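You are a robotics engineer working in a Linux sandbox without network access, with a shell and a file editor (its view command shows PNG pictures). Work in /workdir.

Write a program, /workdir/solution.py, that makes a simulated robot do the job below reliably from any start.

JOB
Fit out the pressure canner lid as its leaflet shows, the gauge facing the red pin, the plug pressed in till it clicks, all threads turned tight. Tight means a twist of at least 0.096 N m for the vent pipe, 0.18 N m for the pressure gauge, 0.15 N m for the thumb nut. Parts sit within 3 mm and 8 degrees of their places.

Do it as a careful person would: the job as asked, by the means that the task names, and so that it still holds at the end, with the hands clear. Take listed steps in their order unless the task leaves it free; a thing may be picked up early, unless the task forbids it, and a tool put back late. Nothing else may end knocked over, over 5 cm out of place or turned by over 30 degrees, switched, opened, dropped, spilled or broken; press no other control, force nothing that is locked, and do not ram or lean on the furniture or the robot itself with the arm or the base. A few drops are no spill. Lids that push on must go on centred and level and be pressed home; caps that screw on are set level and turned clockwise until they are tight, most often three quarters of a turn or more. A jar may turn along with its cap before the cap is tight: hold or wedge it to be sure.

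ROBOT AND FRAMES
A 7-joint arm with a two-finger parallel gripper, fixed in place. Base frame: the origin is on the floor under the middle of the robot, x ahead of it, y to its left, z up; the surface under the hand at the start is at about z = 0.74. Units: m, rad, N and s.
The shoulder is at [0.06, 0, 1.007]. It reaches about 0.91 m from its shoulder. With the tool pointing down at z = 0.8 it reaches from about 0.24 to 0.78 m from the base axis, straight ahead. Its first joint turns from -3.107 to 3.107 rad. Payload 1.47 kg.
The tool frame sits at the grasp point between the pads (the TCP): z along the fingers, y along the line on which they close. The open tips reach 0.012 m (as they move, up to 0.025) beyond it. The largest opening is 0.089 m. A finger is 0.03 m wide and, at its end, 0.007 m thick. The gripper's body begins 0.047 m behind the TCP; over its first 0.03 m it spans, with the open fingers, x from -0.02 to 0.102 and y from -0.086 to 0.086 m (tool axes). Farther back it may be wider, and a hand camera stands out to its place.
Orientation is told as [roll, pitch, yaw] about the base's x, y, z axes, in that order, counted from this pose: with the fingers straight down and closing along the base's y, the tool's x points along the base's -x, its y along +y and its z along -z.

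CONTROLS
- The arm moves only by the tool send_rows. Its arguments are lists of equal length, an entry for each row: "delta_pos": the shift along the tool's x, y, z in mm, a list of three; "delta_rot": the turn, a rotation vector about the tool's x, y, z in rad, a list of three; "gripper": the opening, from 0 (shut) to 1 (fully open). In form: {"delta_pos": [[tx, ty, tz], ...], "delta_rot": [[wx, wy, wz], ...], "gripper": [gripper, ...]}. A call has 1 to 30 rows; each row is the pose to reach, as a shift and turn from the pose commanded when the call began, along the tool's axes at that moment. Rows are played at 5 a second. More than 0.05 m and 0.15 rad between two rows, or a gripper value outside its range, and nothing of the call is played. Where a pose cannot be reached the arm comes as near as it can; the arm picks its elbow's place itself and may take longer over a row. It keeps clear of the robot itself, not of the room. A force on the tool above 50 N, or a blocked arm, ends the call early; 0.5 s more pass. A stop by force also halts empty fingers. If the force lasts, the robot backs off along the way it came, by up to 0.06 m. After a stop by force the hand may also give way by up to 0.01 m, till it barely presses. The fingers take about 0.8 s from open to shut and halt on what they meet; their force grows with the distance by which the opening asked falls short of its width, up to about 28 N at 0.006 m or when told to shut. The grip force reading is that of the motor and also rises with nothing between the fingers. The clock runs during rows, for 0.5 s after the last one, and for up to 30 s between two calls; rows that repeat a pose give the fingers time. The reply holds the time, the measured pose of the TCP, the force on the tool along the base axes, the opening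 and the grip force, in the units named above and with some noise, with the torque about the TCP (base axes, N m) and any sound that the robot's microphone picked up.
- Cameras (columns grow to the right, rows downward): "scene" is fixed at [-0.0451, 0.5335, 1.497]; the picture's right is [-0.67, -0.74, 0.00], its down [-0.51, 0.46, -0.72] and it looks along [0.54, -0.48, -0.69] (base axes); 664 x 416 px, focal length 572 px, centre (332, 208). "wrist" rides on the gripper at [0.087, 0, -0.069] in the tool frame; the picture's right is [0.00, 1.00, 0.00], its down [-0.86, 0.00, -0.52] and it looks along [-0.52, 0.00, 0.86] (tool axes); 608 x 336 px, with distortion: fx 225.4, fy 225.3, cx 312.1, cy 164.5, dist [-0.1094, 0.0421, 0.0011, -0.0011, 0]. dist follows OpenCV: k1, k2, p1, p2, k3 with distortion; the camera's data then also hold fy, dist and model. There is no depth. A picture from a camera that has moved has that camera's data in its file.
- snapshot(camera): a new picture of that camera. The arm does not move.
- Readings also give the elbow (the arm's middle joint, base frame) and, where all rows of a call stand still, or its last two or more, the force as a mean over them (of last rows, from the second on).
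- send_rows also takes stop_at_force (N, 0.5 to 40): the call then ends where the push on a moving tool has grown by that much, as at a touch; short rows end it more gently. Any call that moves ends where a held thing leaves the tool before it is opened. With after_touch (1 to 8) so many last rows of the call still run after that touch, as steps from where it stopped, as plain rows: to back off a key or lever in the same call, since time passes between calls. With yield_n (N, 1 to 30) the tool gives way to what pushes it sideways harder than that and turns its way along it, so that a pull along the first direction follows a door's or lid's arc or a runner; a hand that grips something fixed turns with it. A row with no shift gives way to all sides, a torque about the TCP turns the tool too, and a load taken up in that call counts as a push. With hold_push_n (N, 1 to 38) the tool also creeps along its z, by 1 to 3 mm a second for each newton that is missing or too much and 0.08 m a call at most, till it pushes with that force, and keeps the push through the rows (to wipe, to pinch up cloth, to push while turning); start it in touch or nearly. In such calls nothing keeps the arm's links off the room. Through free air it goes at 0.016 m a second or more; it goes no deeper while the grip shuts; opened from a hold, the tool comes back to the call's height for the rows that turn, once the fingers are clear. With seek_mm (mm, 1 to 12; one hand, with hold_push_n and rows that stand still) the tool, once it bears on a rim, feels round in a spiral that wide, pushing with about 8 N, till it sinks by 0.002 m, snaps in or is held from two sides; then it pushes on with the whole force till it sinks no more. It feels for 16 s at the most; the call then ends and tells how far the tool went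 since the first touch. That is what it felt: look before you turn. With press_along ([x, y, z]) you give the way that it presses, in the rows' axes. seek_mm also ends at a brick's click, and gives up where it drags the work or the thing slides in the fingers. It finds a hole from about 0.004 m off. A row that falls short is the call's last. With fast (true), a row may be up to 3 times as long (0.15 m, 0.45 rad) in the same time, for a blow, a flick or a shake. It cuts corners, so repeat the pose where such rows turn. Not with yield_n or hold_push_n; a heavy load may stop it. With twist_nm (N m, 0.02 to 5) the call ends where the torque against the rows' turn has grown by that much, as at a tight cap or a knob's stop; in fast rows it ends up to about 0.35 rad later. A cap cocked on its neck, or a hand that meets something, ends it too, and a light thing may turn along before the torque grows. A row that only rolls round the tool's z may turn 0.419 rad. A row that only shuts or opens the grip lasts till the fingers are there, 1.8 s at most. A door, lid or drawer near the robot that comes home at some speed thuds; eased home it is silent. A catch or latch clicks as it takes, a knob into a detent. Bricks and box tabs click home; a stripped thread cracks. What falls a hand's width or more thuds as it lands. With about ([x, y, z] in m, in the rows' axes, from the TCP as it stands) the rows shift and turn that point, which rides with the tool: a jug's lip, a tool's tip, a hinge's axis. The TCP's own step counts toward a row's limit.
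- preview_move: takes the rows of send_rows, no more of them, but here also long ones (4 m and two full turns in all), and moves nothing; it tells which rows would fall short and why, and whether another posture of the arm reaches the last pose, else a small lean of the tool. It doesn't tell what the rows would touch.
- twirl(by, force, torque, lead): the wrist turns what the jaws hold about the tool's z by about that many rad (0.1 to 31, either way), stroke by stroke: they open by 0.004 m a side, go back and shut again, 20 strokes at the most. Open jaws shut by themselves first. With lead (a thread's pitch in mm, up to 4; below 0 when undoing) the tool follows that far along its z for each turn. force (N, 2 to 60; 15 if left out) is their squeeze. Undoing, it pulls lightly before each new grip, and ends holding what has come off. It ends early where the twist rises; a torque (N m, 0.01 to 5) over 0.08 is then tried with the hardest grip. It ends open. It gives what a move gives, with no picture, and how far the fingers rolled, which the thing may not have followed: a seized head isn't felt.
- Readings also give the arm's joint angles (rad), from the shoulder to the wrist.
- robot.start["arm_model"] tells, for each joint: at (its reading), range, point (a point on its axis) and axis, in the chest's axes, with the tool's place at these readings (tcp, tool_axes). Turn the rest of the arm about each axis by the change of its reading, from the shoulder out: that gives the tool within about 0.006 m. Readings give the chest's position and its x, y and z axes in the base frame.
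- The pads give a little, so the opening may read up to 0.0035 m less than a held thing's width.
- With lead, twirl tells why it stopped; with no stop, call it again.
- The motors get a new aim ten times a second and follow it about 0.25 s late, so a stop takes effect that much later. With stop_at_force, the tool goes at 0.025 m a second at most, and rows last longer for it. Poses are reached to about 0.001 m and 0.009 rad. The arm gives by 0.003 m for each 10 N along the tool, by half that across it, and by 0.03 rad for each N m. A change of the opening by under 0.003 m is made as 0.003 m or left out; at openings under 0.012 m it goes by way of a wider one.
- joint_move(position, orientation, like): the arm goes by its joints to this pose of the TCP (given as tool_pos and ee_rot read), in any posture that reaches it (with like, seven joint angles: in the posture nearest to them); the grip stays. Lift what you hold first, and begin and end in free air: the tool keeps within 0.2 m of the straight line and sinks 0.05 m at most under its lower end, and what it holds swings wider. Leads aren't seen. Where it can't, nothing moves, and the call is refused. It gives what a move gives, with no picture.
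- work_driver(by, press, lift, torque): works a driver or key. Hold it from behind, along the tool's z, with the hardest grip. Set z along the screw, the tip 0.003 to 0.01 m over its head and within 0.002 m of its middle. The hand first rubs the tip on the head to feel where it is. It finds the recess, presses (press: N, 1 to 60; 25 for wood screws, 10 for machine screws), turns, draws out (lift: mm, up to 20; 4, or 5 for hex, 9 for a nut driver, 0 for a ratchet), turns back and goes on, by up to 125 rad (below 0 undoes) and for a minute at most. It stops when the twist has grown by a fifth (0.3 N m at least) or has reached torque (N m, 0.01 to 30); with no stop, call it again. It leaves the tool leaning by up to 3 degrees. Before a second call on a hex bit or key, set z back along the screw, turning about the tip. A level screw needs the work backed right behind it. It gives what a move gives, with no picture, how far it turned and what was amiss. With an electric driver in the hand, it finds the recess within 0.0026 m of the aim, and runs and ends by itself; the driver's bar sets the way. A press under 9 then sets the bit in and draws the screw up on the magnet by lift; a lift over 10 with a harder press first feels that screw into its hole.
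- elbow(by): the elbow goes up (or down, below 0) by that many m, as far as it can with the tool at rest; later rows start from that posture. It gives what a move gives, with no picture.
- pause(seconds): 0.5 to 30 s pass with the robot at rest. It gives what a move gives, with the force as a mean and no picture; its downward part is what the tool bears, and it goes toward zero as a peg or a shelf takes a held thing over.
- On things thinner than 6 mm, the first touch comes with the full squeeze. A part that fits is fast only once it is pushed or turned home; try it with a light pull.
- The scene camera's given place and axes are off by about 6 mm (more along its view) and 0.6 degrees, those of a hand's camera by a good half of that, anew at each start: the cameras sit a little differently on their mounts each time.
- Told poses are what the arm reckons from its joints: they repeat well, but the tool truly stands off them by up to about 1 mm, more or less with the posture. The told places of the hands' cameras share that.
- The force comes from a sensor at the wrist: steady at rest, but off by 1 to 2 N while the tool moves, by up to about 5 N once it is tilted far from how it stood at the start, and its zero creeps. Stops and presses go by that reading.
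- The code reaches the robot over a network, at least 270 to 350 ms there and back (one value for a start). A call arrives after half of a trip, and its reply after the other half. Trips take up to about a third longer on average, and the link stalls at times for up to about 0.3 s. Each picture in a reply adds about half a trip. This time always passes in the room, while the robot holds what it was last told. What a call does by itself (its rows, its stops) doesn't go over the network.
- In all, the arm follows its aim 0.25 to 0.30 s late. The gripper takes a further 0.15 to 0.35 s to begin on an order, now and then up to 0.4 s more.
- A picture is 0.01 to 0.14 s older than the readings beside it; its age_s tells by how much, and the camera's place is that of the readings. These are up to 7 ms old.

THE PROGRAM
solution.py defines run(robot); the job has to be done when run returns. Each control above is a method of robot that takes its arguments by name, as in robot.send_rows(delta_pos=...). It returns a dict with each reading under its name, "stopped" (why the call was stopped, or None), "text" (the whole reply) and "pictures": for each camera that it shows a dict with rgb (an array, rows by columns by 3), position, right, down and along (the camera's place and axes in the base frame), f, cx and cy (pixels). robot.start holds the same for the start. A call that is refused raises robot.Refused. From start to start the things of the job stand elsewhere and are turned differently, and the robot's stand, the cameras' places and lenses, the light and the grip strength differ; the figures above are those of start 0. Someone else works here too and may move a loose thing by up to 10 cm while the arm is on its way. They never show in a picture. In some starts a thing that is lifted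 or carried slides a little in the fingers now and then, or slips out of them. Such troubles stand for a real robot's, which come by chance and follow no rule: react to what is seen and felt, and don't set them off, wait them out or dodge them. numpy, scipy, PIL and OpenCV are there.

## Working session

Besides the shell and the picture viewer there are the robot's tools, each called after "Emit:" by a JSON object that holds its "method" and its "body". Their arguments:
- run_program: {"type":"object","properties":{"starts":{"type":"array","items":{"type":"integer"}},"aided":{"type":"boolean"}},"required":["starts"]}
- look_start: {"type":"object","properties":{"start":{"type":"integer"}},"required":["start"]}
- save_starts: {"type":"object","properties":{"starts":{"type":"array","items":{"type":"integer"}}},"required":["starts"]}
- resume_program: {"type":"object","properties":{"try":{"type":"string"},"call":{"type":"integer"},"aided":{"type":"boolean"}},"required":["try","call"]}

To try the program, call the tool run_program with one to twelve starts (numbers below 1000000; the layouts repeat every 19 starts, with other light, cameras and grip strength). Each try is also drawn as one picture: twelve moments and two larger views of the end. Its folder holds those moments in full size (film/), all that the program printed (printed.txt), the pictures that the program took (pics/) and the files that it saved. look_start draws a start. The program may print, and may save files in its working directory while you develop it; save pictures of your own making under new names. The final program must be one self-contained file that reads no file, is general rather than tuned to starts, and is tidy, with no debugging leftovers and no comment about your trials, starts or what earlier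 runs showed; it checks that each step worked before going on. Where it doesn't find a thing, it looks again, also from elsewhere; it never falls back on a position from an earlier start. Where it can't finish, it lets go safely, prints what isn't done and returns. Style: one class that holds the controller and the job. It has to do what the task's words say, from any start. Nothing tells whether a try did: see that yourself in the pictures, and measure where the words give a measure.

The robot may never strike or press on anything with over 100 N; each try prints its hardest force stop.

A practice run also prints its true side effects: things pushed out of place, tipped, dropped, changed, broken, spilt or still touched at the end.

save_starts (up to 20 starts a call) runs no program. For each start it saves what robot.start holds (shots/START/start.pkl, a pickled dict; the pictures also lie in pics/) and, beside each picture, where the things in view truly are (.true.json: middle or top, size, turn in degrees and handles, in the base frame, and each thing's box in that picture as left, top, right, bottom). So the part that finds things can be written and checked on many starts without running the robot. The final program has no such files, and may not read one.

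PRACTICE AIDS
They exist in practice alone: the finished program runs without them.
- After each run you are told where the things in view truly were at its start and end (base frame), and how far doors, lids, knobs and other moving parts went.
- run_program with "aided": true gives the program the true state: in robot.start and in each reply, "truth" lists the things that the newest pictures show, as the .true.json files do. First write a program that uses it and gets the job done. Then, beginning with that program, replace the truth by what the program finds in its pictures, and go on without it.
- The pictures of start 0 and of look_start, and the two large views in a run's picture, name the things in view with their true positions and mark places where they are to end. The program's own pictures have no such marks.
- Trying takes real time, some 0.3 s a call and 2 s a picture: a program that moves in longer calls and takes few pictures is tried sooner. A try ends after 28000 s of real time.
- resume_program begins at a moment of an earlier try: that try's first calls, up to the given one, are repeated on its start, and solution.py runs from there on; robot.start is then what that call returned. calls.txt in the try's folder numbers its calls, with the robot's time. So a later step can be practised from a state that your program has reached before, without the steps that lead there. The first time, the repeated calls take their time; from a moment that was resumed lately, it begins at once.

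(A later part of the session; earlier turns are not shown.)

```bash
cd /workdir && cat src/c3_grasps.py
```

```text
# ---------------------------------------------------------------- ways to hold the parts, and where they go

ACROSS, ENDWISE = turn(z=np.pi / 2), turn(x=np.pi / 2)
YAWS = np.radians(range(0, 360, 15))
# The width between the fingers, the stretch of the frame's z that they may touch, and the frame, whose y they close along.
HOLDS = {
    "handle": [(21.5, 10, 32, ACROSS), (75, 18.5, 32, np.eye(4))],
    "nut": [(24, 0, 9.7, np.eye(4))],
    "plug": [(20, 9.5, 17.5, np.eye(4)), (8, 0, 9.5, np.eye(4)), (19, -3.5, 3.5, shift(z=9.5 * MM) @ ENDWISE)],
    "pin": [(15, 11.5, 21, np.eye(4)), (6.6, 0, 11.5, np.eye(4)), (22, -3, 3, shift(z=11 * MM) @ ENDWISE)],
    "vent pipe": [(22, 6.5, 16.7, np.eye(4)), (6.8, 18, 41, np.eye(4)), (10.2, 5, 11, shift(z=11.6 * MM) @ ENDWISE)],
    "regulator": [(17.6, 16, 38, np.eye(4)), (34, 0, 6.2, np.eye(4)), (40, -7, 7, shift(z=20 * MM) @ ENDWISE)],
    "ring": [(38, 0, 9, np.eye(4))],
    "washer": [(24.4, 0, 3, np.eye(4))],
    "gauge": [(20, 38, 62, ACROSS), (20, 38, 62, inverse(ACROSS)),
              *[(52, -8.8, 10, turn(z=side) @ DIAL @ turn(z=angle))
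                for side in (0, np.pi) for angle in (0, 0.45, -0.45, 0.9, -0.9)]],
}
# The tilts at which a part may be set down on the table to be taken anew, each with its cost.
PARKING = {"handle": {0: 0, 15: 2, 100: 4}, "nut": {0: 0, 30: 2, 97: 4}, "plug": {55: 0, 100: 2}, "pin": {0: 0, 100: 2},
           "vent pipe": {90: 0}, "regulator": {0: 0, 25: 2, 104: 4}, "ring": {0: 0}, "washer": {0: 0}, "gauge": {0: 0, 90: 4}}


def seat(at, entry, caught, lowest, home, lead=0, tight=0, yaws=None):
    """Heights of a part's underside above the table: where it meets its seat, surely is in, is let go at the latest, and ends."""
    return SimpleNamespace(at=np.array([*at, 0]) * MM, entry=entry * MM, caught=caught * MM, lowest=lowest * MM, home=home * MM,
                           lead=lead, tight=tight, yaws=yaws)


SEATS = {
    "handle": seat((0, 0), 72, 69, 34, 34, yaws=[0, np.pi]),
    "nut": seat((0, 0), 72, 72, 72, 66, lead=1.25, tight=0.15),
    "plug": seat(PLUG_AT, 46, 45.2, 37, 37),
    "pin": seat(LOCK_AT, 46, 44, 42.5, 35),
    "vent pipe": seat(VENT_AT, 46, 44, 44, 40, lead=1.0, tight=0.096),
    "regulator": seat(VENT_AT, 82, 78, 60, 60),
    "first ring": seat(VENT_AT, 100, 96, 66.2, 66.2),
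    "second ring": seat(VENT_AT, 100, 96, 75.2, 75.2),
    "washer": seat(GAUGE_AT, 55, 52.5, 48, 46),
    "gauge": seat(GAUGE_AT, 55, 53, 53, 49, lead=1.25, tight=0.18, yaws=[np.pi + 0.08]),
}


@functools.cache
def grasps_of(kind):
    """Tool poses in the part's frame at which the pads cover enough of it, each with a cost."""
    found = []
    for hold, (width, low, high, frame) in enumerate(HOLDS[kind]):
        line, tip = np.arange(low + 0.25, high, 0.5)[:, None] * MM * UP, tip_depth(width * MM)
        for pitch in range(-180, 180, 10):
            centred = tool_pose(line.mean(0), 0, np.radians(pitch))
            touched = apply(inverse(centred), line) / MM
            for aside, depth in itertools.product(range(-12, 13, 4), (0, 1, 2, 3, 4.5, 6, 8, 11)):
                bites = depth - touched[np.abs(touched[:, 0] + aside) < 14, 2]
                cover = 0.5 * np.sum(bites > 0.7)
                if cover >= min(4, 0.5 * (high - low - 1)):
                    cost = (3 * (1 - min(cover / min(high - low, 12), 1)) + abs(aside) / 20 + 0.1 * max(5 - depth, 0)
                            + max(3 - bites.max(), 0) + 0.6 * (kind == "gauge" and hold > 1))
                    found.append(SimpleNamespace(
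                        tool=frame @ centred @ shift(-aside * MM, 0, depth * MM - tip), way=(hold, pitch), cost=cost,
                        width=width * MM, opening=max(width + 7, 14) * MM, centre=apply(frame, line.mean(0)),
                        cover=cover * MM, depth=depth * MM))
    return found


def lean_costs(tools, grasp_corners):
    """What the tilt of these tool poses and their nearness to the table cost; infinite where they won't do."""
    tilt = np.arccos(np.clip(-tools[:, 2, 2], -1, 1))
    gap = np.einsum("nk,nck->nc", tools[:, 2, :3], grasp_corners).min(1) + tools[:, 2, 3] - TABLE_TOP
    cost = 0.8 * tilt + 5 * np.abs(tools[:, 2, 1]) + 4 * np.maximum(tilt - 1.2, 0) + 0.3 * np.maximum(3 - gap / MM, 0)
    return np.where((gap > 0.9 * MM) & (tilt < 1.45) & (np.abs(tools[:, 2, 1]) < 0.4) & (tools[:, 2, 0] > -0.72), cost, np.inf)


def ranked_grasps(kind, pose, target):
    """The grasps that suit a part both at its pose and at the target, cheapest first, with the turn about its axis."""
    grasps = grasps_of(kind)
    tools = np.array([grasp.tool for grasp in grasps])
    corners = np.array([box_corners(hand_boxes(grasp.width, grasp.opening)) for grasp in grasps])
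    costs = np.array([grasp.cost for grasp in grasps]) + lean_costs(target @ tools, corners)
    options = []
    for spin in {"handle": [0, np.pi], "gauge": [0]}.get(kind, YAWS + bearing(pose[2, :2])):
        total = costs + lean_costs(pose @ turn(z=spin) @ tools, corners)
        options += [(total[index], index, spin) for index in np.flatnonzero(np.isfinite(total))]
    return sorted(options)


def swept(points):
    """The points as a hand sees them that comes straight down."""
    return np.vstack([points - rise * UP for rise in (0, 0.014, 0.028)])


# Relative to the lid, whose x points at the leaflet: the room that is searched, and the spots that are looked at for that.
WORK_PLACE = (-0.26, -0.32, 0), (0.3, 0.4, 0.09)
SCAN_SPOTS = [(0.15, 0.29), (0.02, 0.29), (-0.13, 0.27), (-0.18, 0.07),
              (-0.18, -0.09), (-0.13, -0.23), (0.02, -0.21), (0.15, -0.24)]
LEAFLET_BEHIND = 0.165
WALL = skin([block(10, 1200, 0, 600, GREY, at=(148, 0)), block(80, 1200, 280, 340, GREY, at=(105, 0))], 0.02)
FINDING_ORDER = ["board", "rest", "gauge", "handle", "regulator", "vent pipe", "nut",
                 "first ring", "second ring", "washer", "pin", "plug"]
# Parts too like the lid to be measured on it in a picture are felt instead, with the fingers this far open.
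PROBED = {"ring": 24 * MM, "washer": 14 * MM, "gauge": 0}
# The hand's tilts for pressing on a part, each with the shift that brings the lowest of the fingertips over it.
FINGERTIP_LEANS = [(0, 0), (0, 0.01), (0, -0.01), (0.35, 0.014), (-0.35, -0.014), (0.7, 0.014)]
# The forces with which the plug is pressed, the way round to a fine aim (aside, above in mm), and where a seat is tapped for.
PUSHES = (10, 18, 25, 30, 34, 38, 38)
AIMING_LOOP = (3, 4), (3, 4), (1.5, 4), (0, 4), (0, 3), (0, 1.5), (0, 0), (0, 0)
TAPS = np.array([[0, 0, 0]] + [[radius * np.cos(angle), radius * np.sin(angle), 0]
                               for radius, first in ((0.9, 0), (1.6, 30), (2, 0))
                               for angle in np.radians(first + np.array([0, 180, 60, 240, 120, 300]))]) * MM
```

```bash
cd /workdir && cat src/e_job.py | sed -n 1,330p
```

```text
    def find_lid(self):
        """Finds the lid and the leaflet behind it, and learns from the lid how the hand's camera sits."""
        picture = self.robot.start["pictures"]["scene"]
        for attempt in range(4):
            middle, plainness = spot_lid(read_view(picture, colour_cast(picture["rgb"])))
            if plainness > 0.6:
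                break
            self.glide(shift(z=0.03) @ turn(z=0.25 * (-1) ** attempt * (attempt + 1)) @ self.tool)
            picture = self.robot.snapshot(camera="scene")["pictures"]["scene"]
        else:
            raise Setback("the lid isn't to be seen")
        lid = shift(*middle) @ turn(z=bearing(middle))
        self.poses = {"lid": lid, "leaflet": lid @ shift(x=0.2)}
        views = [self.look_down_on_lid()]
        lid = orient_lid(views[0], spot_lid(views[0])[0], np.radians(range(0, 360, 2)))
        self.poses = {"lid": lid, "leaflet": lid @ shift(x=LEAFLET_BEHIND - 0.02)}
        self.clutter = apply(self.poses["leaflet"], np.vstack([SKINS["leaflet"] + [0, side, 0] for side in (-0.06, 0.06)]))
        views += self.look_around(apply(lid, [0, 0, 0.04]), 0.19, 3)
        self.mount, self.poses["lid"] = calibrate(views, lid)
        self.follow_lid(views)
        return views

    def look_down_on_lid(self):
        middle = self.poses["lid"][:3, 3]
        above = tool_pose(middle, bearing(middle), 0.547) @ shift(*-(CAMERA_AT + 0.33 * CAMERA_AIM))
        if not any(self.travel(above, joints) for joints in postures(self.arm, above)):
            raise Setback("there is no way to the lid")
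        return self.picture()

    def move_lid(self, lid):
        move = lid @ inverse(self.poses["lid"])
        for name in ["lid", *filter(self.is_seated, SEATS)]:
            self.poses[name] = move @ self.poses[name]

    def follow_lid(self, views):
        """Measures anew where the lid stands, with what is on it. If the views don't show it there, it is sought from above."""
        things = {**self.things("lid"), **({self.held.name: self.tool @ self.held.pose} if self.held else {})}
        lid, match = fit(views, "lid", self.poses["lid"], LEVEL if len(views) > 1 else FLAT, (8, 6, 4, 3, 2, 2), things=things)
        if match > 0.17:
            return self.move_lid(lid)
        self.rise(0.07)
        view = self.look_down_on_lid()
        lid = orient_lid(view, spot_lid(view)[0], bearing(lid[:3, 0]) + np.radians(range(-50, 51, 2)))
        fits = [fit([view], "lid", start, FLAT, (8, 6, 4, 3, 2, 2)) for start in (lid, self.poses["lid"])]
        self.move_lid(max(fits, key=lambda option: option[1])[0])
        raise Setback("the lid wasn't where it had been")

    def scan(self, slant):
        """Pictures from all over the work place."""
        return [view for spot in SCAN_SPOTS for view in self.look(apply(self.poses["lid"], [*spot, 0]), 0.26, slant)]

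    def survey(self):
        """Finds the lid, the parts and what is in the way."""
        views = self.find_lid() + self.scan(0)
        self.mount, lid = calibrate(views, self.poses["lid"] @ shift(z=TABLE_TOP - self.poses["lid"][2, 3]))
        leaflets = [fit(views, "leaflet", lid @ shift(LEAFLET_BEHIND, side), FLAT, (12, 8, 4, 2))
                    for side in np.arange(-0.06, 0.07, 0.02)]
        self.poses = {"lid": lid, "leaflet": max(leaflets, key=lambda option: option[1])[0]}
        volume = fuse(views, lid, *WORK_PLACE, lid)
        self.table = table_outline(volume)
        for name in FINDING_ORDER:
            pose, match = locate(views, volume, kind_of(name), self.poses, self.table)
            if match > 0.17:
                self.poses[name] = pose
        wood = volume.points[:, :, 2:17][volume.shares[:, :, 2:17, WOOD] > 0.8]
        known = cKDTree(np.vstack([apply(pose, SKINS[kind_of(name)])[:, :2] for name, pose in self.poses.items()]))
        self.clutter = wood[(inset(self.table, wood) > 0.01) & (known.query(wood[:, :2])[0] > 0.015)][::2]

    def search(self, name, views, middle, radius, least=0.2):
        """Looks for a part in the views, within a square; tells whether something there matches it at least so well."""
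        others = self.things(name)
        volume = fuse(views, shift(*middle[:2], TABLE_TOP), [-radius, -radius, 0], [radius, radius, 0.1], self.poses["lid"])
        pose, match = locate(views, volume, kind_of(name), others, self.table)
        if match > least:
            self.poses[name] = reconsider(views, kind_of(name), pose, others)[0]
        return match > least

    def sight(self, name):
        """Finds a loose part from close by: where it was last seen, else around there, else anywhere."""
        kind = kind_of(name)
        for attempt in range(6):
            if name in self.poses:
                middle = apply(self.poses[name], MIDDLES[kind])
                views = self.look_around(middle, 0.15, 3, name)
                self.lose(name, self.poses[name])
                found = self.search(name, views, middle, 0.06, 0.2 - 0.02 * attempt)
                if found and np.linalg.norm(apply(self.poses[name], MIDDLES[kind]) - middle) < 0.03:
                    return self.read_dial() if name == "gauge" else None
            if name not in self.poses and name in self.traces and attempt != 2:
                self.search(name, self.look_around(self.traces[name], 0.24, 3), self.traces.pop(name), 0.16)
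            if name not in self.poses:
                views = self.scan(0.15 * attempt) + self.look_around(apply(self.poses["lid"], [0, 0, 0.04]), 0.22)
                self.search(name, views, self.poses["lid"][:3, 3], 0.42)
        raise Setback(f"the {name} isn't to be found")

    def read_dial(self):
        """Looks which side of the standing gauge is its face."""
        gauge = self.poses["gauge"]
        if gauge[2, 2] > 0.9:
            views = [view for side in (1, -1)
                     for view in self.look(apply(gauge, DIAL[:3, 3]), 0.16, 0.9, (), "gauge", side * gauge[:3, 0])]
            if print_on(views, gauge) < 0:
                self.poses["gauge"] = gauge @ turn(z=np.pi)

    # ------------------------------------------------------------ picking and placing

    def crowding(self, tool, grasp, own, others):
        """What it costs that the hand comes near things at this grasp, or failed there before; infinite where it touches them."""
        back, closing, gap = inverse(tool), hand_boxes(grasp.width + 0.6 * MM, grasp.opening), np.inf
        for points in others:
            gap = min(gap, box_gap(closing, apply(back, points)))
            if gap < 0.9 * MM:
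                return np.inf
        play = box_gap(hand_boxes(grasp.opening, grasp.opening), apply(back, swept(own)))
        if play < MM or box_gap(closing, apply(back, own)) == 0:
            return np.inf
        mishaps = sum(alike(failed, tool, 0.02, 0.97) for failed in self.failed)
        return 0.4 * max(5 - gap / MM, 0) + 0.02 * max(20 - gap / MM, 0) + 0.4 * max(2.5 - play / MM, 0) + 3 * mishaps

    def stance_finder(self, name):
        """A function that lists the arm's stances for a grasp on this part at a pose, as things stand now."""
        points, reached, known = self.obstacles(name), {}, {}

        @functools.cache
        def around(*spot):
            distance = np.linalg.norm(points - spot, axis=1)
            return [swept(points[(distance >= near) & (distance < far)][::step])
                    for near, far, step in ((0, 0.04, 1), (0.04, 0.07, 1), (0.07, 0.36, 2))]

        def stances(grasp, part):
            tool, way, case = part @ grasp.tool, (grasp.way, part.tobytes()), (id(grasp), part.tobytes())
            if way not in reached:
                reached[way] = [joints for joints in postures(self.arm, tool) if self.arm_is_clear(joints, points)
                                and solve(self.arm, shift(z=0.05) @ tool, joints) is not None]
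            if reached[way] and case not in known:
                known[case] = self.crowding(tool, grasp, apply(part, SKINS[kind_of(name)]), around(*part[:3, 3]))
            return [SimpleNamespace(tool=tool, joints=joints, cost=known[case])
                    for joints in reached[way] if known[case] < np.inf]

        return stances

    def plan(self, name, pose, targets):
        """The best way to take a part at a pose and set it at one of the targets, which differ only in place and azimuth."""
        grasps, placings, best, patience = grasps_of(kind_of(name)), {}, None, 120
        for cost, index, spin in ranked_grasps(kind_of(name), pose, targets[0]):
            grasp = grasps[index]
            patience -= best is not None
            if best and (cost > best.cost or patience < 0):
                break
            picks = self.stances(grasp, pose @ turn(z=spin)) if placings.get(index, True) else []
            if picks and index not in placings:
                places = (place for target in targets for place in self.stances(grasp, target))
                placings[index] = list(itertools.islice(places, 24))
            for pick, place in itertools.product(picks, placings.get(index, [])):
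                effort = 0.1 * np.abs(pick.joints - place.joints).max() + 0.03 * abs(pick.joints[6])
                total = cost + pick.cost + place.cost + effort
                if best is None or total < best.cost:
                    best = SimpleNamespace(cost=total, grasp=grasp, pick=pick, place=place, end=place.tool @ inverse(grasp.tool))
        return best

    def cramping(self, spots, tree):
        """What it costs that spots are near the table's edge or the points of the tree, or are awkward to reach."""
        room = np.minimum(tree.query(spots[:, :2])[0], inset(self.table, spots) - 0.005)
        return -40 * np.minimum(room, 0.06) + 5 * np.maximum(np.abs(np.linalg.norm(spots[:, :2], axis=1) - 0.48) - 0.12, 0)

    def parking_spots(self, name, near):
        """Clear places on the table for a part, the best first."""
        spots = apply(self.poses["lid"], np.mgrid[-0.24:0.17:0.015, -0.3:0.31:0.015, :1].reshape(3, -1).T)
        spots[:, 2] = TABLE_TOP
        costs = self.cramping(spots, cKDTree(self.obstacles(name)[:, :2])) + np.linalg.norm(spots - near, axis=1)
        chosen = []
        for spot in spots[np.argsort(costs)][np.sort(costs) < costs.min() + 0.6]:
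            if len(chosen) < 4 and all(np.linalg.norm(spot - other) > 0.03 for other in chosen):
                chosen.append(spot)
        return chosen

    def seat_pose(self, name, height, yaw=0.0):
        return self.poses["lid"] @ shift(*SEATS[name].at + height * UP) @ turn(z=yaw)

    def on_seat(self, name, pose):
        """A pose as seen from a part's seat: how far off its axis, how high above the table, and how turned on the lid."""
        pose = inverse(self.seat_pose(name, 0)) @ pose
        return SimpleNamespace(off=np.linalg.norm(pose[:2, 3]), height=pose[2, 3], yaw=bearing(pose[:3, 0]))

    def is_seated(self, name):
        place = name in self.poses and self.on_seat(name, self.poses[name])
        return place and place.off < 3 * MM and place.height > SEATS[name].home - 5 * MM and self.poses[name][2, 2] > 0.95

    def go_above(self, stance, height):
        goal = shift(z=height) @ stance.tool
        joints = solve(self.arm, goal, stance.joints, spare=0)
        if joints is None or not self.travel(goal, joints):
            self.failed.append(stance.tool)
            raise Setback("the way is blocked")

    def lower(self, goal, force=4, step=0.0015):
        """Comes down on a pose, gently over the last part, until there or until it touches; returns how far it fell short."""
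        guard = {"stop_at_force": force}
        if self.tool[2, 3] - goal[2, 3] < 0.012 or self.glide(shift(z=0.006) @ goal, step=2 * step, rest=1, **guard):
            self.glide(goal, step=step, rest=1, **guard)
        return self.tool[2, 3] - goal[2, 3]

    def pick(self, name, plan):
        """Takes a part, after a last look from above that it is still where it was."""
        kind, seen, grasp = kind_of(name), self.poses[name], plan.grasp
        self.grip(grasp.opening)
        self.go_above(plan.pick, 0.035)
        view, seated, leeway = self.picture(), self.is_seated(name), (0.3 * MM, 0.02) if name == "gauge" else (3 * MM, 0.1)
        pose, match = (seen, 1) if seated else fit([view], kind, seen, FLAT, (3, 2, 2), leeway, things=self.things(name))
        if match < 0.15 or np.linalg.norm(apply(pose, MIDDLES[kind]) - apply(seen, MIDDLES[kind])) > 2.5 * MM:
            raise Setback(f"the {name} has moved")
        tool = shift(*apply(pose, grasp.centre) - apply(seen, grasp.centre)) @ plan.pick.tool
        self.failed.append(tool)
        to_ground = 3 * MM if kind == "washer" and grasp.depth < 3 * MM else 0
        if self.lower(shift(z=-to_ground) @ tool, force=3) - to_ground > np.clip(grasp.cover - 3.5 * MM, 1.5 * MM, 4 * MM):
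            raise Setback(f"something is in the way of the {name}")
        in_hand = inverse(self.tool) @ tool @ inverse(grasp.tool)
        in_hand[1, 3] -= apply(in_hand, grasp.centre)[1]
        width = self.grip(0)
        if not grasp.width - 6.5 * MM < width < grasp.width + 2 * MM or width < 2 * MM:
            raise Setback(f"the fingers missed the {name}")
        self.clicked = False
        self.held = SimpleNamespace(name=name, pose=in_hand, width=width, grasp=grasp, origin=plan.pick)
        del self.poses[name], self.failed[-1]
        if seated and not self.glide(shift(z=0.012) @ self.tool, step=MM, stop_at_force=7):
            self.let_go()
            raise Setback(f"the {name} is fast on its seat")
        self.rise(0.03)

    def let_go(self):
        held, self.held = self.held, None
        self.poses[held.name] = self.tool @ held.pose
        self.grip(held.grasp.opening)
        self.rise(0.03)

    def set_down(self, stance):
        self.go_above(stance, 0.03)
        self.lower(shift(z=-3 * MM) @ stance.tool @ inverse(self.held.pose @ self.held.grasp.tool), force=3, step=MM)
        self.let_go()

    def check_hold(self, view):
        """Measures how the part sits in the fingers; it may have slid down them, as they stand now or as they took it."""
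        held, options = self.held, []
        ways = {tuple(np.round(-tool[2, :3] * [1, 0, 1], 1)) for tool in (self.tool, held.origin.tool)}
        for slide in [np.zeros(3), *(np.array(way) * length * MM for way in ways for length in (1.5, 3, 4.5, 6))]:
            pose, match = fit([view], kind_of(held.name), self.tool @ shift(*slide) @ held.pose, FREE, (2, 2), (0.15 * MM, 0.005))
            options.append((match if slide.any() else max(1.9 * match, 0.22), pose))
        held.pose = inverse(self.tool) @ max(options, key=lambda option: option[0])[1]

    def engages(self):
        """Turns the held part a little clockwise; tells whether its thread then withstands a light pull."""
        axis = (self.tool @ self.held.pose)[:3, 3]
        self.glide(shift(*axis) @ turn(z=-0.1) @ shift(*-axis) @ self.tool, turn_step=0.03, rest=3)
        before = self.reading["wrist_force"][2]
        for _ in range(3):
            self.glide(shift(z=1.5 * MM) @ self.tool, rest=3)
            if self.reading["wrist_force"][2] < before - 2.5:
                return True
        return False

    def feel_in(self, name, yaw):
        """Taps round the seat with the held part until it is in; tells whether it is.

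        A thread draws its part in from some way off. Other parts are in where they sink deep enough, or deeper than beside it.
        """
        seat, heights = SEATS[name], []
        taps = 2.5 * TAPS[:7] if seat.lead else TAPS
        for tap in range(len(taps) + 4):
            again = heights and not seat.lead and np.ptp(heights) > MM and tap % 2 == 0
            if not again and len(heights) == len(taps):
                break
            self.aim(shift(*taps[np.argmin(heights) if again else len(heights)]) @ self.seat_pose(name, seat.entry + 5 * MM, yaw))
            above = self.tool
            for _ in range(2 if seat.lead else 1):
                self.lower(shift(z=seat.home - seat.entry - 8 * MM) @ above, step=MM)
            height = self.on_seat(name, self.tool @ self.held.pose).height
            if self.engages() if seat.lead else height < max([seat.caught + MM, *heights]) - MM:
                if name == "plug":
                    self.press_home(PUSHES if self.tool[2, 2] < -0.9 else PUSHES[:1])
                if name != "plug" or self.clicked or self.on_seat(name, self.tool @ self.held.pose).height < seat.home + 4.5 * MM:
                    return True
            if again:
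                heights[np.argmin(heights)] = max(heights)
            else:
                heights.append(height)
            self.rise(above[2, 3] - self.tool[2, 3])
        return False

    def insert(self, name, stance):
        """Lines the held part up with its seat and lowers it in."""
        seat = SEATS[name]
        self.go_above(stance, seat.entry + 0.014 - seat.lowest)
        for _ in range(2):
            view = self.picture()
            self.check_hold(view)
            self.follow_lid([view])
            own_yaw = self.on_seat(name, self.tool @ self.held.pose).yaw
            if self.feel_in(name, min(seat.yaws or [own_yaw], key=lambda yaw: abs(wrap(yaw - own_yaw)))):
                return
            self.rise(0.009)
        raise Setback(f"the {name} doesn't go into its place")

    def plan_parking(self, name, pose, limit=np.inf, barred=(), tilts=None):
        """The best way to take a part at a pose and set it down on the table, if that costs less than the limit.

        A lying part is laid across the arm's reach, since the hand can lean both ways there.
        """
        kind, spots, best = kind_of(name), self.parking_spots(name, pose[:3, 3]), None
        for tilt, side, drop in itertools.product(tilts or PARKING[kind], (1, -1), (0, 3.5)):
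            penalty = PARKING[kind][tilt] + 0.4 * drop
            if penalty >= limit or tilt == 0 and (side < 0 or drop):
                continue
            attitude = turn(y=np.radians(side * tilt))
            yaws = np.radians([90, -90, 70, -70, 110, -110]) if tilt > 50 else YAWS[::2]
            targets = [laid(kind, attitude, spot + drop * MM * UP, bearing(spot) + yaw) for spot in spots for yaw in yaws]
            targets = [target for target in targets if not any(alike(target, other, 0.025, 0.75, [2]) for other in barred)]
            plan = targets and self.plan(name, pose, targets)
            if plan and plan.cost + penalty < limit:
                best, limit = plan, plan.cost + penalty
        return best

    def plan_onward(self, name, pose):
        """The best way to take a part to its seat; but a lying gauge is first stood up, so that its face can be seen."""
        if name == "gauge" and pose[2, 2] < 0.9:
            return self.plan_parking(name, pose, tilts=[0])
        seat = SEATS[name]
        return self.plan(name, pose, [self.seat_pose(name, seat.lowest, yaw) for yaw in seat.yaws or YAWS])

    def plan_move(self, name):
```

```bash
cd /workdir && cat src/e_job.py | sed -n 331,600p
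```

```text
        """The next move of a part: onward, or to a place on the table that it goes on from far more easily."""
        self.stances = self.stance_finder(name)
        direct, detours = self.plan_onward(name, self.poses[name]), []
        while len(detours) < 5:
            barred = self.parked + [detour.end for detour in detours]
            detour = self.plan_parking(name, self.poses[name], direct.cost - 4.5 if direct else np.inf, barred)
            if not detour:
                break
            onward = self.plan_onward(name, detour.end)
            if onward and (not direct or onward.cost < direct.cost - 1.5):
                return detour
            detours.append(detour)
        return direct or next(iter(detours), None)

    def plan_drag(self, name):
        """A stance with the shut fingertips on top of a part, and the clear shift that takes it farthest into the open."""
        own, others, points = apply(self.poses[name], SKINS[kind_of(name)]), self.things(name), self.obstacles(name)
        foot, top = np.array([*own.mean(0)[:2], own[:, 2].min()]), own[own[:, 2] > own[:, 2].max() - MM].mean(0)
        raised = cKDTree(points[points[:, 2] > foot[2] + 3 * MM, :2])
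        moves = [length * turn(z=yaw)[:3, 0] for length in (0.015, 0.03, 0.045) for yaw in YAWS]
        moves = [move for move in moves if gap_to((foot + 1.2 * move - 3 * MM * UP)[None], others) < 0
                 and all(gap_to(own + share * move + 2 * MM * UP, others) > -MM for share in (0.3, 0.6, 1))]
        tools = [tool_pose(top, azimuth, tilt) @ shift(aside, 0, -tip_depth(0))
                 for tilt, aside in FINGERTIP_LEANS for azimuth in YAWS]
        boxes, near = hand_boxes(0, 0), swept(points[np.linalg.norm(points - top, axis=1) < 0.3])
        stances = [SimpleNamespace(tool=tool, joints=joints) for tool in tools if clearance(tool, boxes, near) > MM
                   for joints in postures(self.arm, tool) if self.arm_is_clear(joints, points)]
        for move in sorted(moves, key=lambda move: self.cramping((foot + move)[None], raised)[0]):
            for stance in stances:
                end = shift(*move) @ stance.tool
                if (not any(alike(failed, stance.tool, 0.005, 0.97) for failed in self.failed)
                        and min(clearance(tool, boxes, near) for tool in (end, (end + stance.tool) / 2)) > MM
                        and solve(self.arm, end, stance.joints, spare=0) is not None):
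                    return stance, move
        raise Setback(f"there is no way to take the {name}")

    def drag(self, name):
        """Draws a part that is too hemmed in to be gripped into the open, by pressing on its top."""
        stance, move = self.plan_drag(name)
        self.grip(0)
        self.go_above(stance, 0.03)
        self.failed.append(stance.tool)
        self.lower(shift(z=-3 * MM) @ stance.tool, force=3, step=MM)
        self.glide(shift(*move) @ self.tool, step=2 * MM, hold_push_n=4, press_along=(-self.tool[2, :3]).tolist())
        self.rise(0.03)
        self.poses[name] = shift(*move) @ self.poses[name]

    def bring(self, name):
        """Takes a part to its seat, by way of the table where it has to be taken anew."""
        seat = SEATS[name]
        for _ in range(6):
            if not self.is_seated(name):
                self.sight(name)
            plan = self.plan_move(name)
            if not plan:
                self.parked = []
                self.drag(name)
                continue
            self.pick(name, plan)
            if self.on_seat(name, plan.end).off > MM:
                self.set_down(plan.place)
                self.parked = [*self.parked[-2:], plan.end]
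                continue
            self.insert(name, plan.place)
            place = self.on_seat(name, self.tool @ self.held.pose)
            self.let_go()
            self.poses[name] = self.seat_pose(name, seat.lowest if seat.lead else max(place.height, seat.home), place.yaw)
            return
        raise Setback(f"the {name} doesn't come to lie well")

    # ------------------------------------------------------------ fastening

    def inspect(self, name):
        """Looks how high a part stands on its seat; where it isn't seen there, it is taken to have fallen off."""
        kind, seat, views = kind_of(name), SEATS[name], []
        if kind in PROBED:
            return self.probe(name)
        for slant in (0.55, 0.8):
            views += self.look_around(apply(self.poses[name], MIDDLES[kind]), 0.15, 2, name, slant)
            self.follow_lid(views)
            yaw = self.on_seat(name, self.poses[name]).yaw
            fits = [fit(views, kind, self.seat_pose(name, height, yaw), LEVEL, things=self.things(name))
                    for height in np.arange(seat.home, seat.entry + 3 * MM, 5 * MM)]
            pose, match = max(fits, key=lambda option: option[1])
            if match > 0.16 and self.on_seat(name, pose).off < 2.5 * MM:
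                self.poses[name] = pose
                return
        self.lose(name, self.poses[name])

    def probe(self, name):
        """Feels how high a part stands on its seat; where nothing is felt there, it is taken to have fallen off."""
        seat, opening, yaw = SEATS[name], PROBED[kind_of(name)], self.on_seat(name, self.poses[name]).yaw
        self.poses[name] = self.seat_pose(name, seat.entry, yaw)
        tool = self.take_from_above(name, SKINS[kind_of(name)][:, 2].max(), opening, opening, YAWS)
        height = seat.home - 4 * MM + self.lower(shift(z=seat.home - 4 * MM - seat.entry) @ tool, force=3)
        self.rise(seat.entry - height + 0.015)
        self.poses[name] = self.seat_pose(name, height, yaw)
        if height < seat.home - 1.5 * MM:
            self.lose(name, self.poses[name])

    def is_home(self, name):
        return self.is_seated(name) and self.on_seat(name, self.poses[name]).height < SEATS[name].home + 2.2 * MM

    def take_from_above(self, name, tip_height, width, opening, azimuths):
        """Sets the fingers over a seat with their tips this high on the part, and the wrist free to turn clockwise."""
        axis = self.seat_pose(name, 0)[:3, 3] * [1, 1, 0]
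        point = axis + (self.poses[name][2, 3] + tip_height + tip_depth(width)) * UP
        stances = [SimpleNamespace(tool=tool, joints=joints) for tool in (tool_pose(point, azimuth) for azimuth in azimuths)
                   for joints in postures(self.arm, tool)]
        stance = min(stances, key=lambda stance: abs(stance.joints[6] + np.pi / 2))
        self.grip(opening)
        self.go_above(stance, SKINS[kind_of(name)][:, 2].max() - tip_height + 0.015)
        self.follow_lid([self.picture()])
        return shift(*self.seat_pose(name, 0)[:3, 3] * [1, 1, 0] - axis) @ stance.tool

    def screw_in(self, name):
        """Twirls the nut or the vent pipe until it proves tight twice over; fingers that slip on it ask for less to spare."""
        seat, (width, low, _, _), proofs = SEATS[name], HOLDS[name][0], 0
        tool = self.take_from_above(name, (low + 2.5) * MM, width * MM, (width + 8) * MM, YAWS)
        lowest = tool[2, 3] - (self.on_seat(name, self.poses[name]).height - seat.home)
        if self.lower(tool) > 2 * MM:
            raise Setback(f"something is in the way of the {name}")
        for spare in [1.6] * 6 + [1.25] * 5:
            self.note(self.robot.twirl(by=8, force=20, torque=spare * seat.tight, lead=seat.lead))
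            proofs = proofs + 1 if "rose to the torque" in (self.reading["stopped"] or "") else 0
            if proofs > (1 if self.reading["fingers rolled"] < 1 else 2):
                return self.rise(0.035)
            if "hold nothing" in (self.reading["stopped"] or ""):
                break
            self.glide(tool_pose([*tool[:2, 3], max(self.tool[2, 3], lowest)], bearing(self.tool[:3, 0])), rest=1)
        raise Setback(f"the {name} doesn't get tight")

    def press_home(self, forces):
        """Presses straight down, harder and harder until there is a click, and eases off again."""
        down, idle = (-self.tool[2, :3]).tolist(), np.array(self.reading["wrist_force"])
        for force in (*forces, 1):
            if not self.clicked or force == 1:
                relief = GIVE * (self.reading["wrist_force"] - idle) * [1, 1, 0]
                self.glide(shift(*relief) @ self.tool, rest=8, hold_push_n=force, press_along=down)

    def press_plug(self):
        """Presses the plug home with the shut fingertips."""
        tool = self.take_from_above("plug", 0.021, 0, 0, YAWS)
        self.lower(shift(z=-0.004) @ tool)
        self.press_home(PUSHES)
        self.rise(0.03)
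        if not self.clicked:
            raise Setback("the plug hasn't clicked")

    def draw_tight(self, twist):
        """Turns on a degree at a time until the twist, which reads unsteadily, averages this much; tells whether it does."""
        twists = []
        for _ in range(8):
            self.glide(self.tool @ turn(z=np.radians(1)))
            twists.append(self.reading["moment"][2])
            if len(twists) > 3 and np.mean(twists[-3:]) > twist:
                return True
        return False

    def wind_gauge(self, angle, twist):
        """Turns the gauge clockwise by the angle, half a turn at a time, unless the twist stops it; tells whether it is tight."""
        seat, yaw, way = SEATS["gauge"], bearing(self.poses["gauge"][:3, 0]), np.sign(angle)
        tool = self.take_from_above("gauge", 0.038, 0.02, 0.074, [yaw + np.pi / 2, yaw - np.pi / 2])
        if self.lower(tool) > 2 * MM:
            raise Setback("something is in the way of the gauge")
        hold = inverse(tool) @ self.poses["gauge"]
        while True:
            if self.grip(0) < 0.016:
                self.lose("gauge", self.poses["gauge"])
                raise Setback("the fingers missed the gauge")
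            stroke, azimuth = way * min(2.8 - way * self.joints[6], np.pi, abs(angle)), bearing(self.tool[:3, 0])
            goals = [tool_pose(tool[:3, 3] - part / (2 * np.pi) * seat.lead * MM * UP, azimuth - part)
                     for part in np.linspace(0, stroke, 4)[1:]]
            stopped = not all(self.glide(goal, turn_step=0.04, twist_nm=twist) for goal in goals)
            tight = stopped and way > 0 and self.draw_tight(1.3 * seat.tight)
            self.poses["gauge"], angle, tool = self.tool @ hold, angle - stroke, goals[-1]
            if stopped or abs(angle) < 0.01:
                self.grip(0.034)
                self.rise(0.045)
                return tight
            self.grip(0.074)
            for back in (np.pi / 2, np.pi):
                self.glide(tool @ turn(z=-way * back), turn_step=0.3, rest=1)
            hold = turn(z=np.pi) @ hold

    def screw_on_gauge(self):
        """Screws the gauge on. It gets tight after whole turns, so one that twice proves to face wrongly is started anew."""
        seat = SEATS["gauge"]
        turns = round((seat.lowest - seat.home) / (seat.lead * MM))
        for attempt in range(5):
            if not self.wind_gauge(2 * np.pi * (turns + 1), 1.5 * seat.tight):
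                raise Setback("the gauge doesn't get tight")
            yaw = bearing(self.poses["gauge"][:3, 0])
            self.follow_lid(self.look_around(apply(self.poses["lid"], [0, 0, 0.04]), 0.22))
            self.poses["gauge"] = self.seat_pose("gauge", seat.home, yaw - bearing(self.poses["lid"][:3, 0]))
            self.read_dial()
            if abs(wrap(self.on_seat("gauge", self.poses["gauge"]).yaw - np.pi)) < 0.1:
                return self.probe("gauge")
            if attempt % 2:
                self.wind_gauge(-2 * np.pi * turns - 0.2, 1.0)
                self.bring("gauge")
        raise Setback("the gauge doesn't come to face the pin")

    # ------------------------------------------------------------ the job

    def put_away(self):
        """Sets the held part down as it lay before: at a clear place, or else right below the hand."""
        name, grasp, origin = self.held.name, self.held.grasp, self.held.origin.tool
        stances, part = self.stance_finder(name), origin @ inverse(grasp.tool)
        options = [stance for spot, yaw in itertools.product(self.parking_spots(name, origin[:3, 3]), YAWS[::2])
                   for stance in stances(grasp, laid(kind_of(name), part, spot, yaw))]
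        for stance in sorted(options, key=lambda stance: stance.cost + 0.1 * np.abs(stance.joints - self.joints).max())[:4]:
            with contextlib.suppress(Setback):
                self.set_down(stance)
            if not self.held:
                return
        self.lower(shift(z=TABLE_TOP - self.tool[2, 3]) @ self.tool)
        self.let_go()

    def recover(self):
        """Gets the hand empty and into free air."""
        with contextlib.suppress(Setback):
            if self.held:
                self.rise(0.03)
                return self.put_away()
        self.grip(max(self.reading["grip_width"] + 7 * MM, self.opening, 14 * MM))
        self.rise(0.03)

    def install(self, name):
        """Brings a part, fastens it, and makes sure that it sits where it should."""
        fasten = {"nut": lambda: self.screw_in(name), "vent pipe": lambda: self.screw_in(name),
                  "plug": self.press_plug, "gauge": self.screw_on_gauge}.get(name)
        fastenings, self.parked = 0, []
        for attempt in range(10):
            try:
                if attempt and self.is_seated(name):
                    self.inspect(name)
                if not self.is_home(name) and (not self.is_seated(name) or not fasten or fastenings > 1):
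                    fastenings = 0
                    self.bring(name)
                if fasten and not (name == "plug" and self.clicked):
                    fastenings += 1
                    fasten()
                if name in self.poses and not (kind_of(name) in PROBED and self.is_home(name)):
                    self.inspect(name)
                if self.is_home(name):
                    return
            except Setback as setback:
                print(f"Trying again: {setback}.")
                self.recover()
        raise Setback(f"the {name} couldn't be fitted")

    def run(self):
        try:
            self.survey()
            for name in SEATS:
                self.install(name)
                self.done.append(name)
        except Setback as setback:
            print(f"Stopped, as {setback}. Not done: {', '.join(name for name in SEATS if name not in self.done)}.")
        self.rise(0.05)


def run(robot):
    CannerFitter(robot).run()
```

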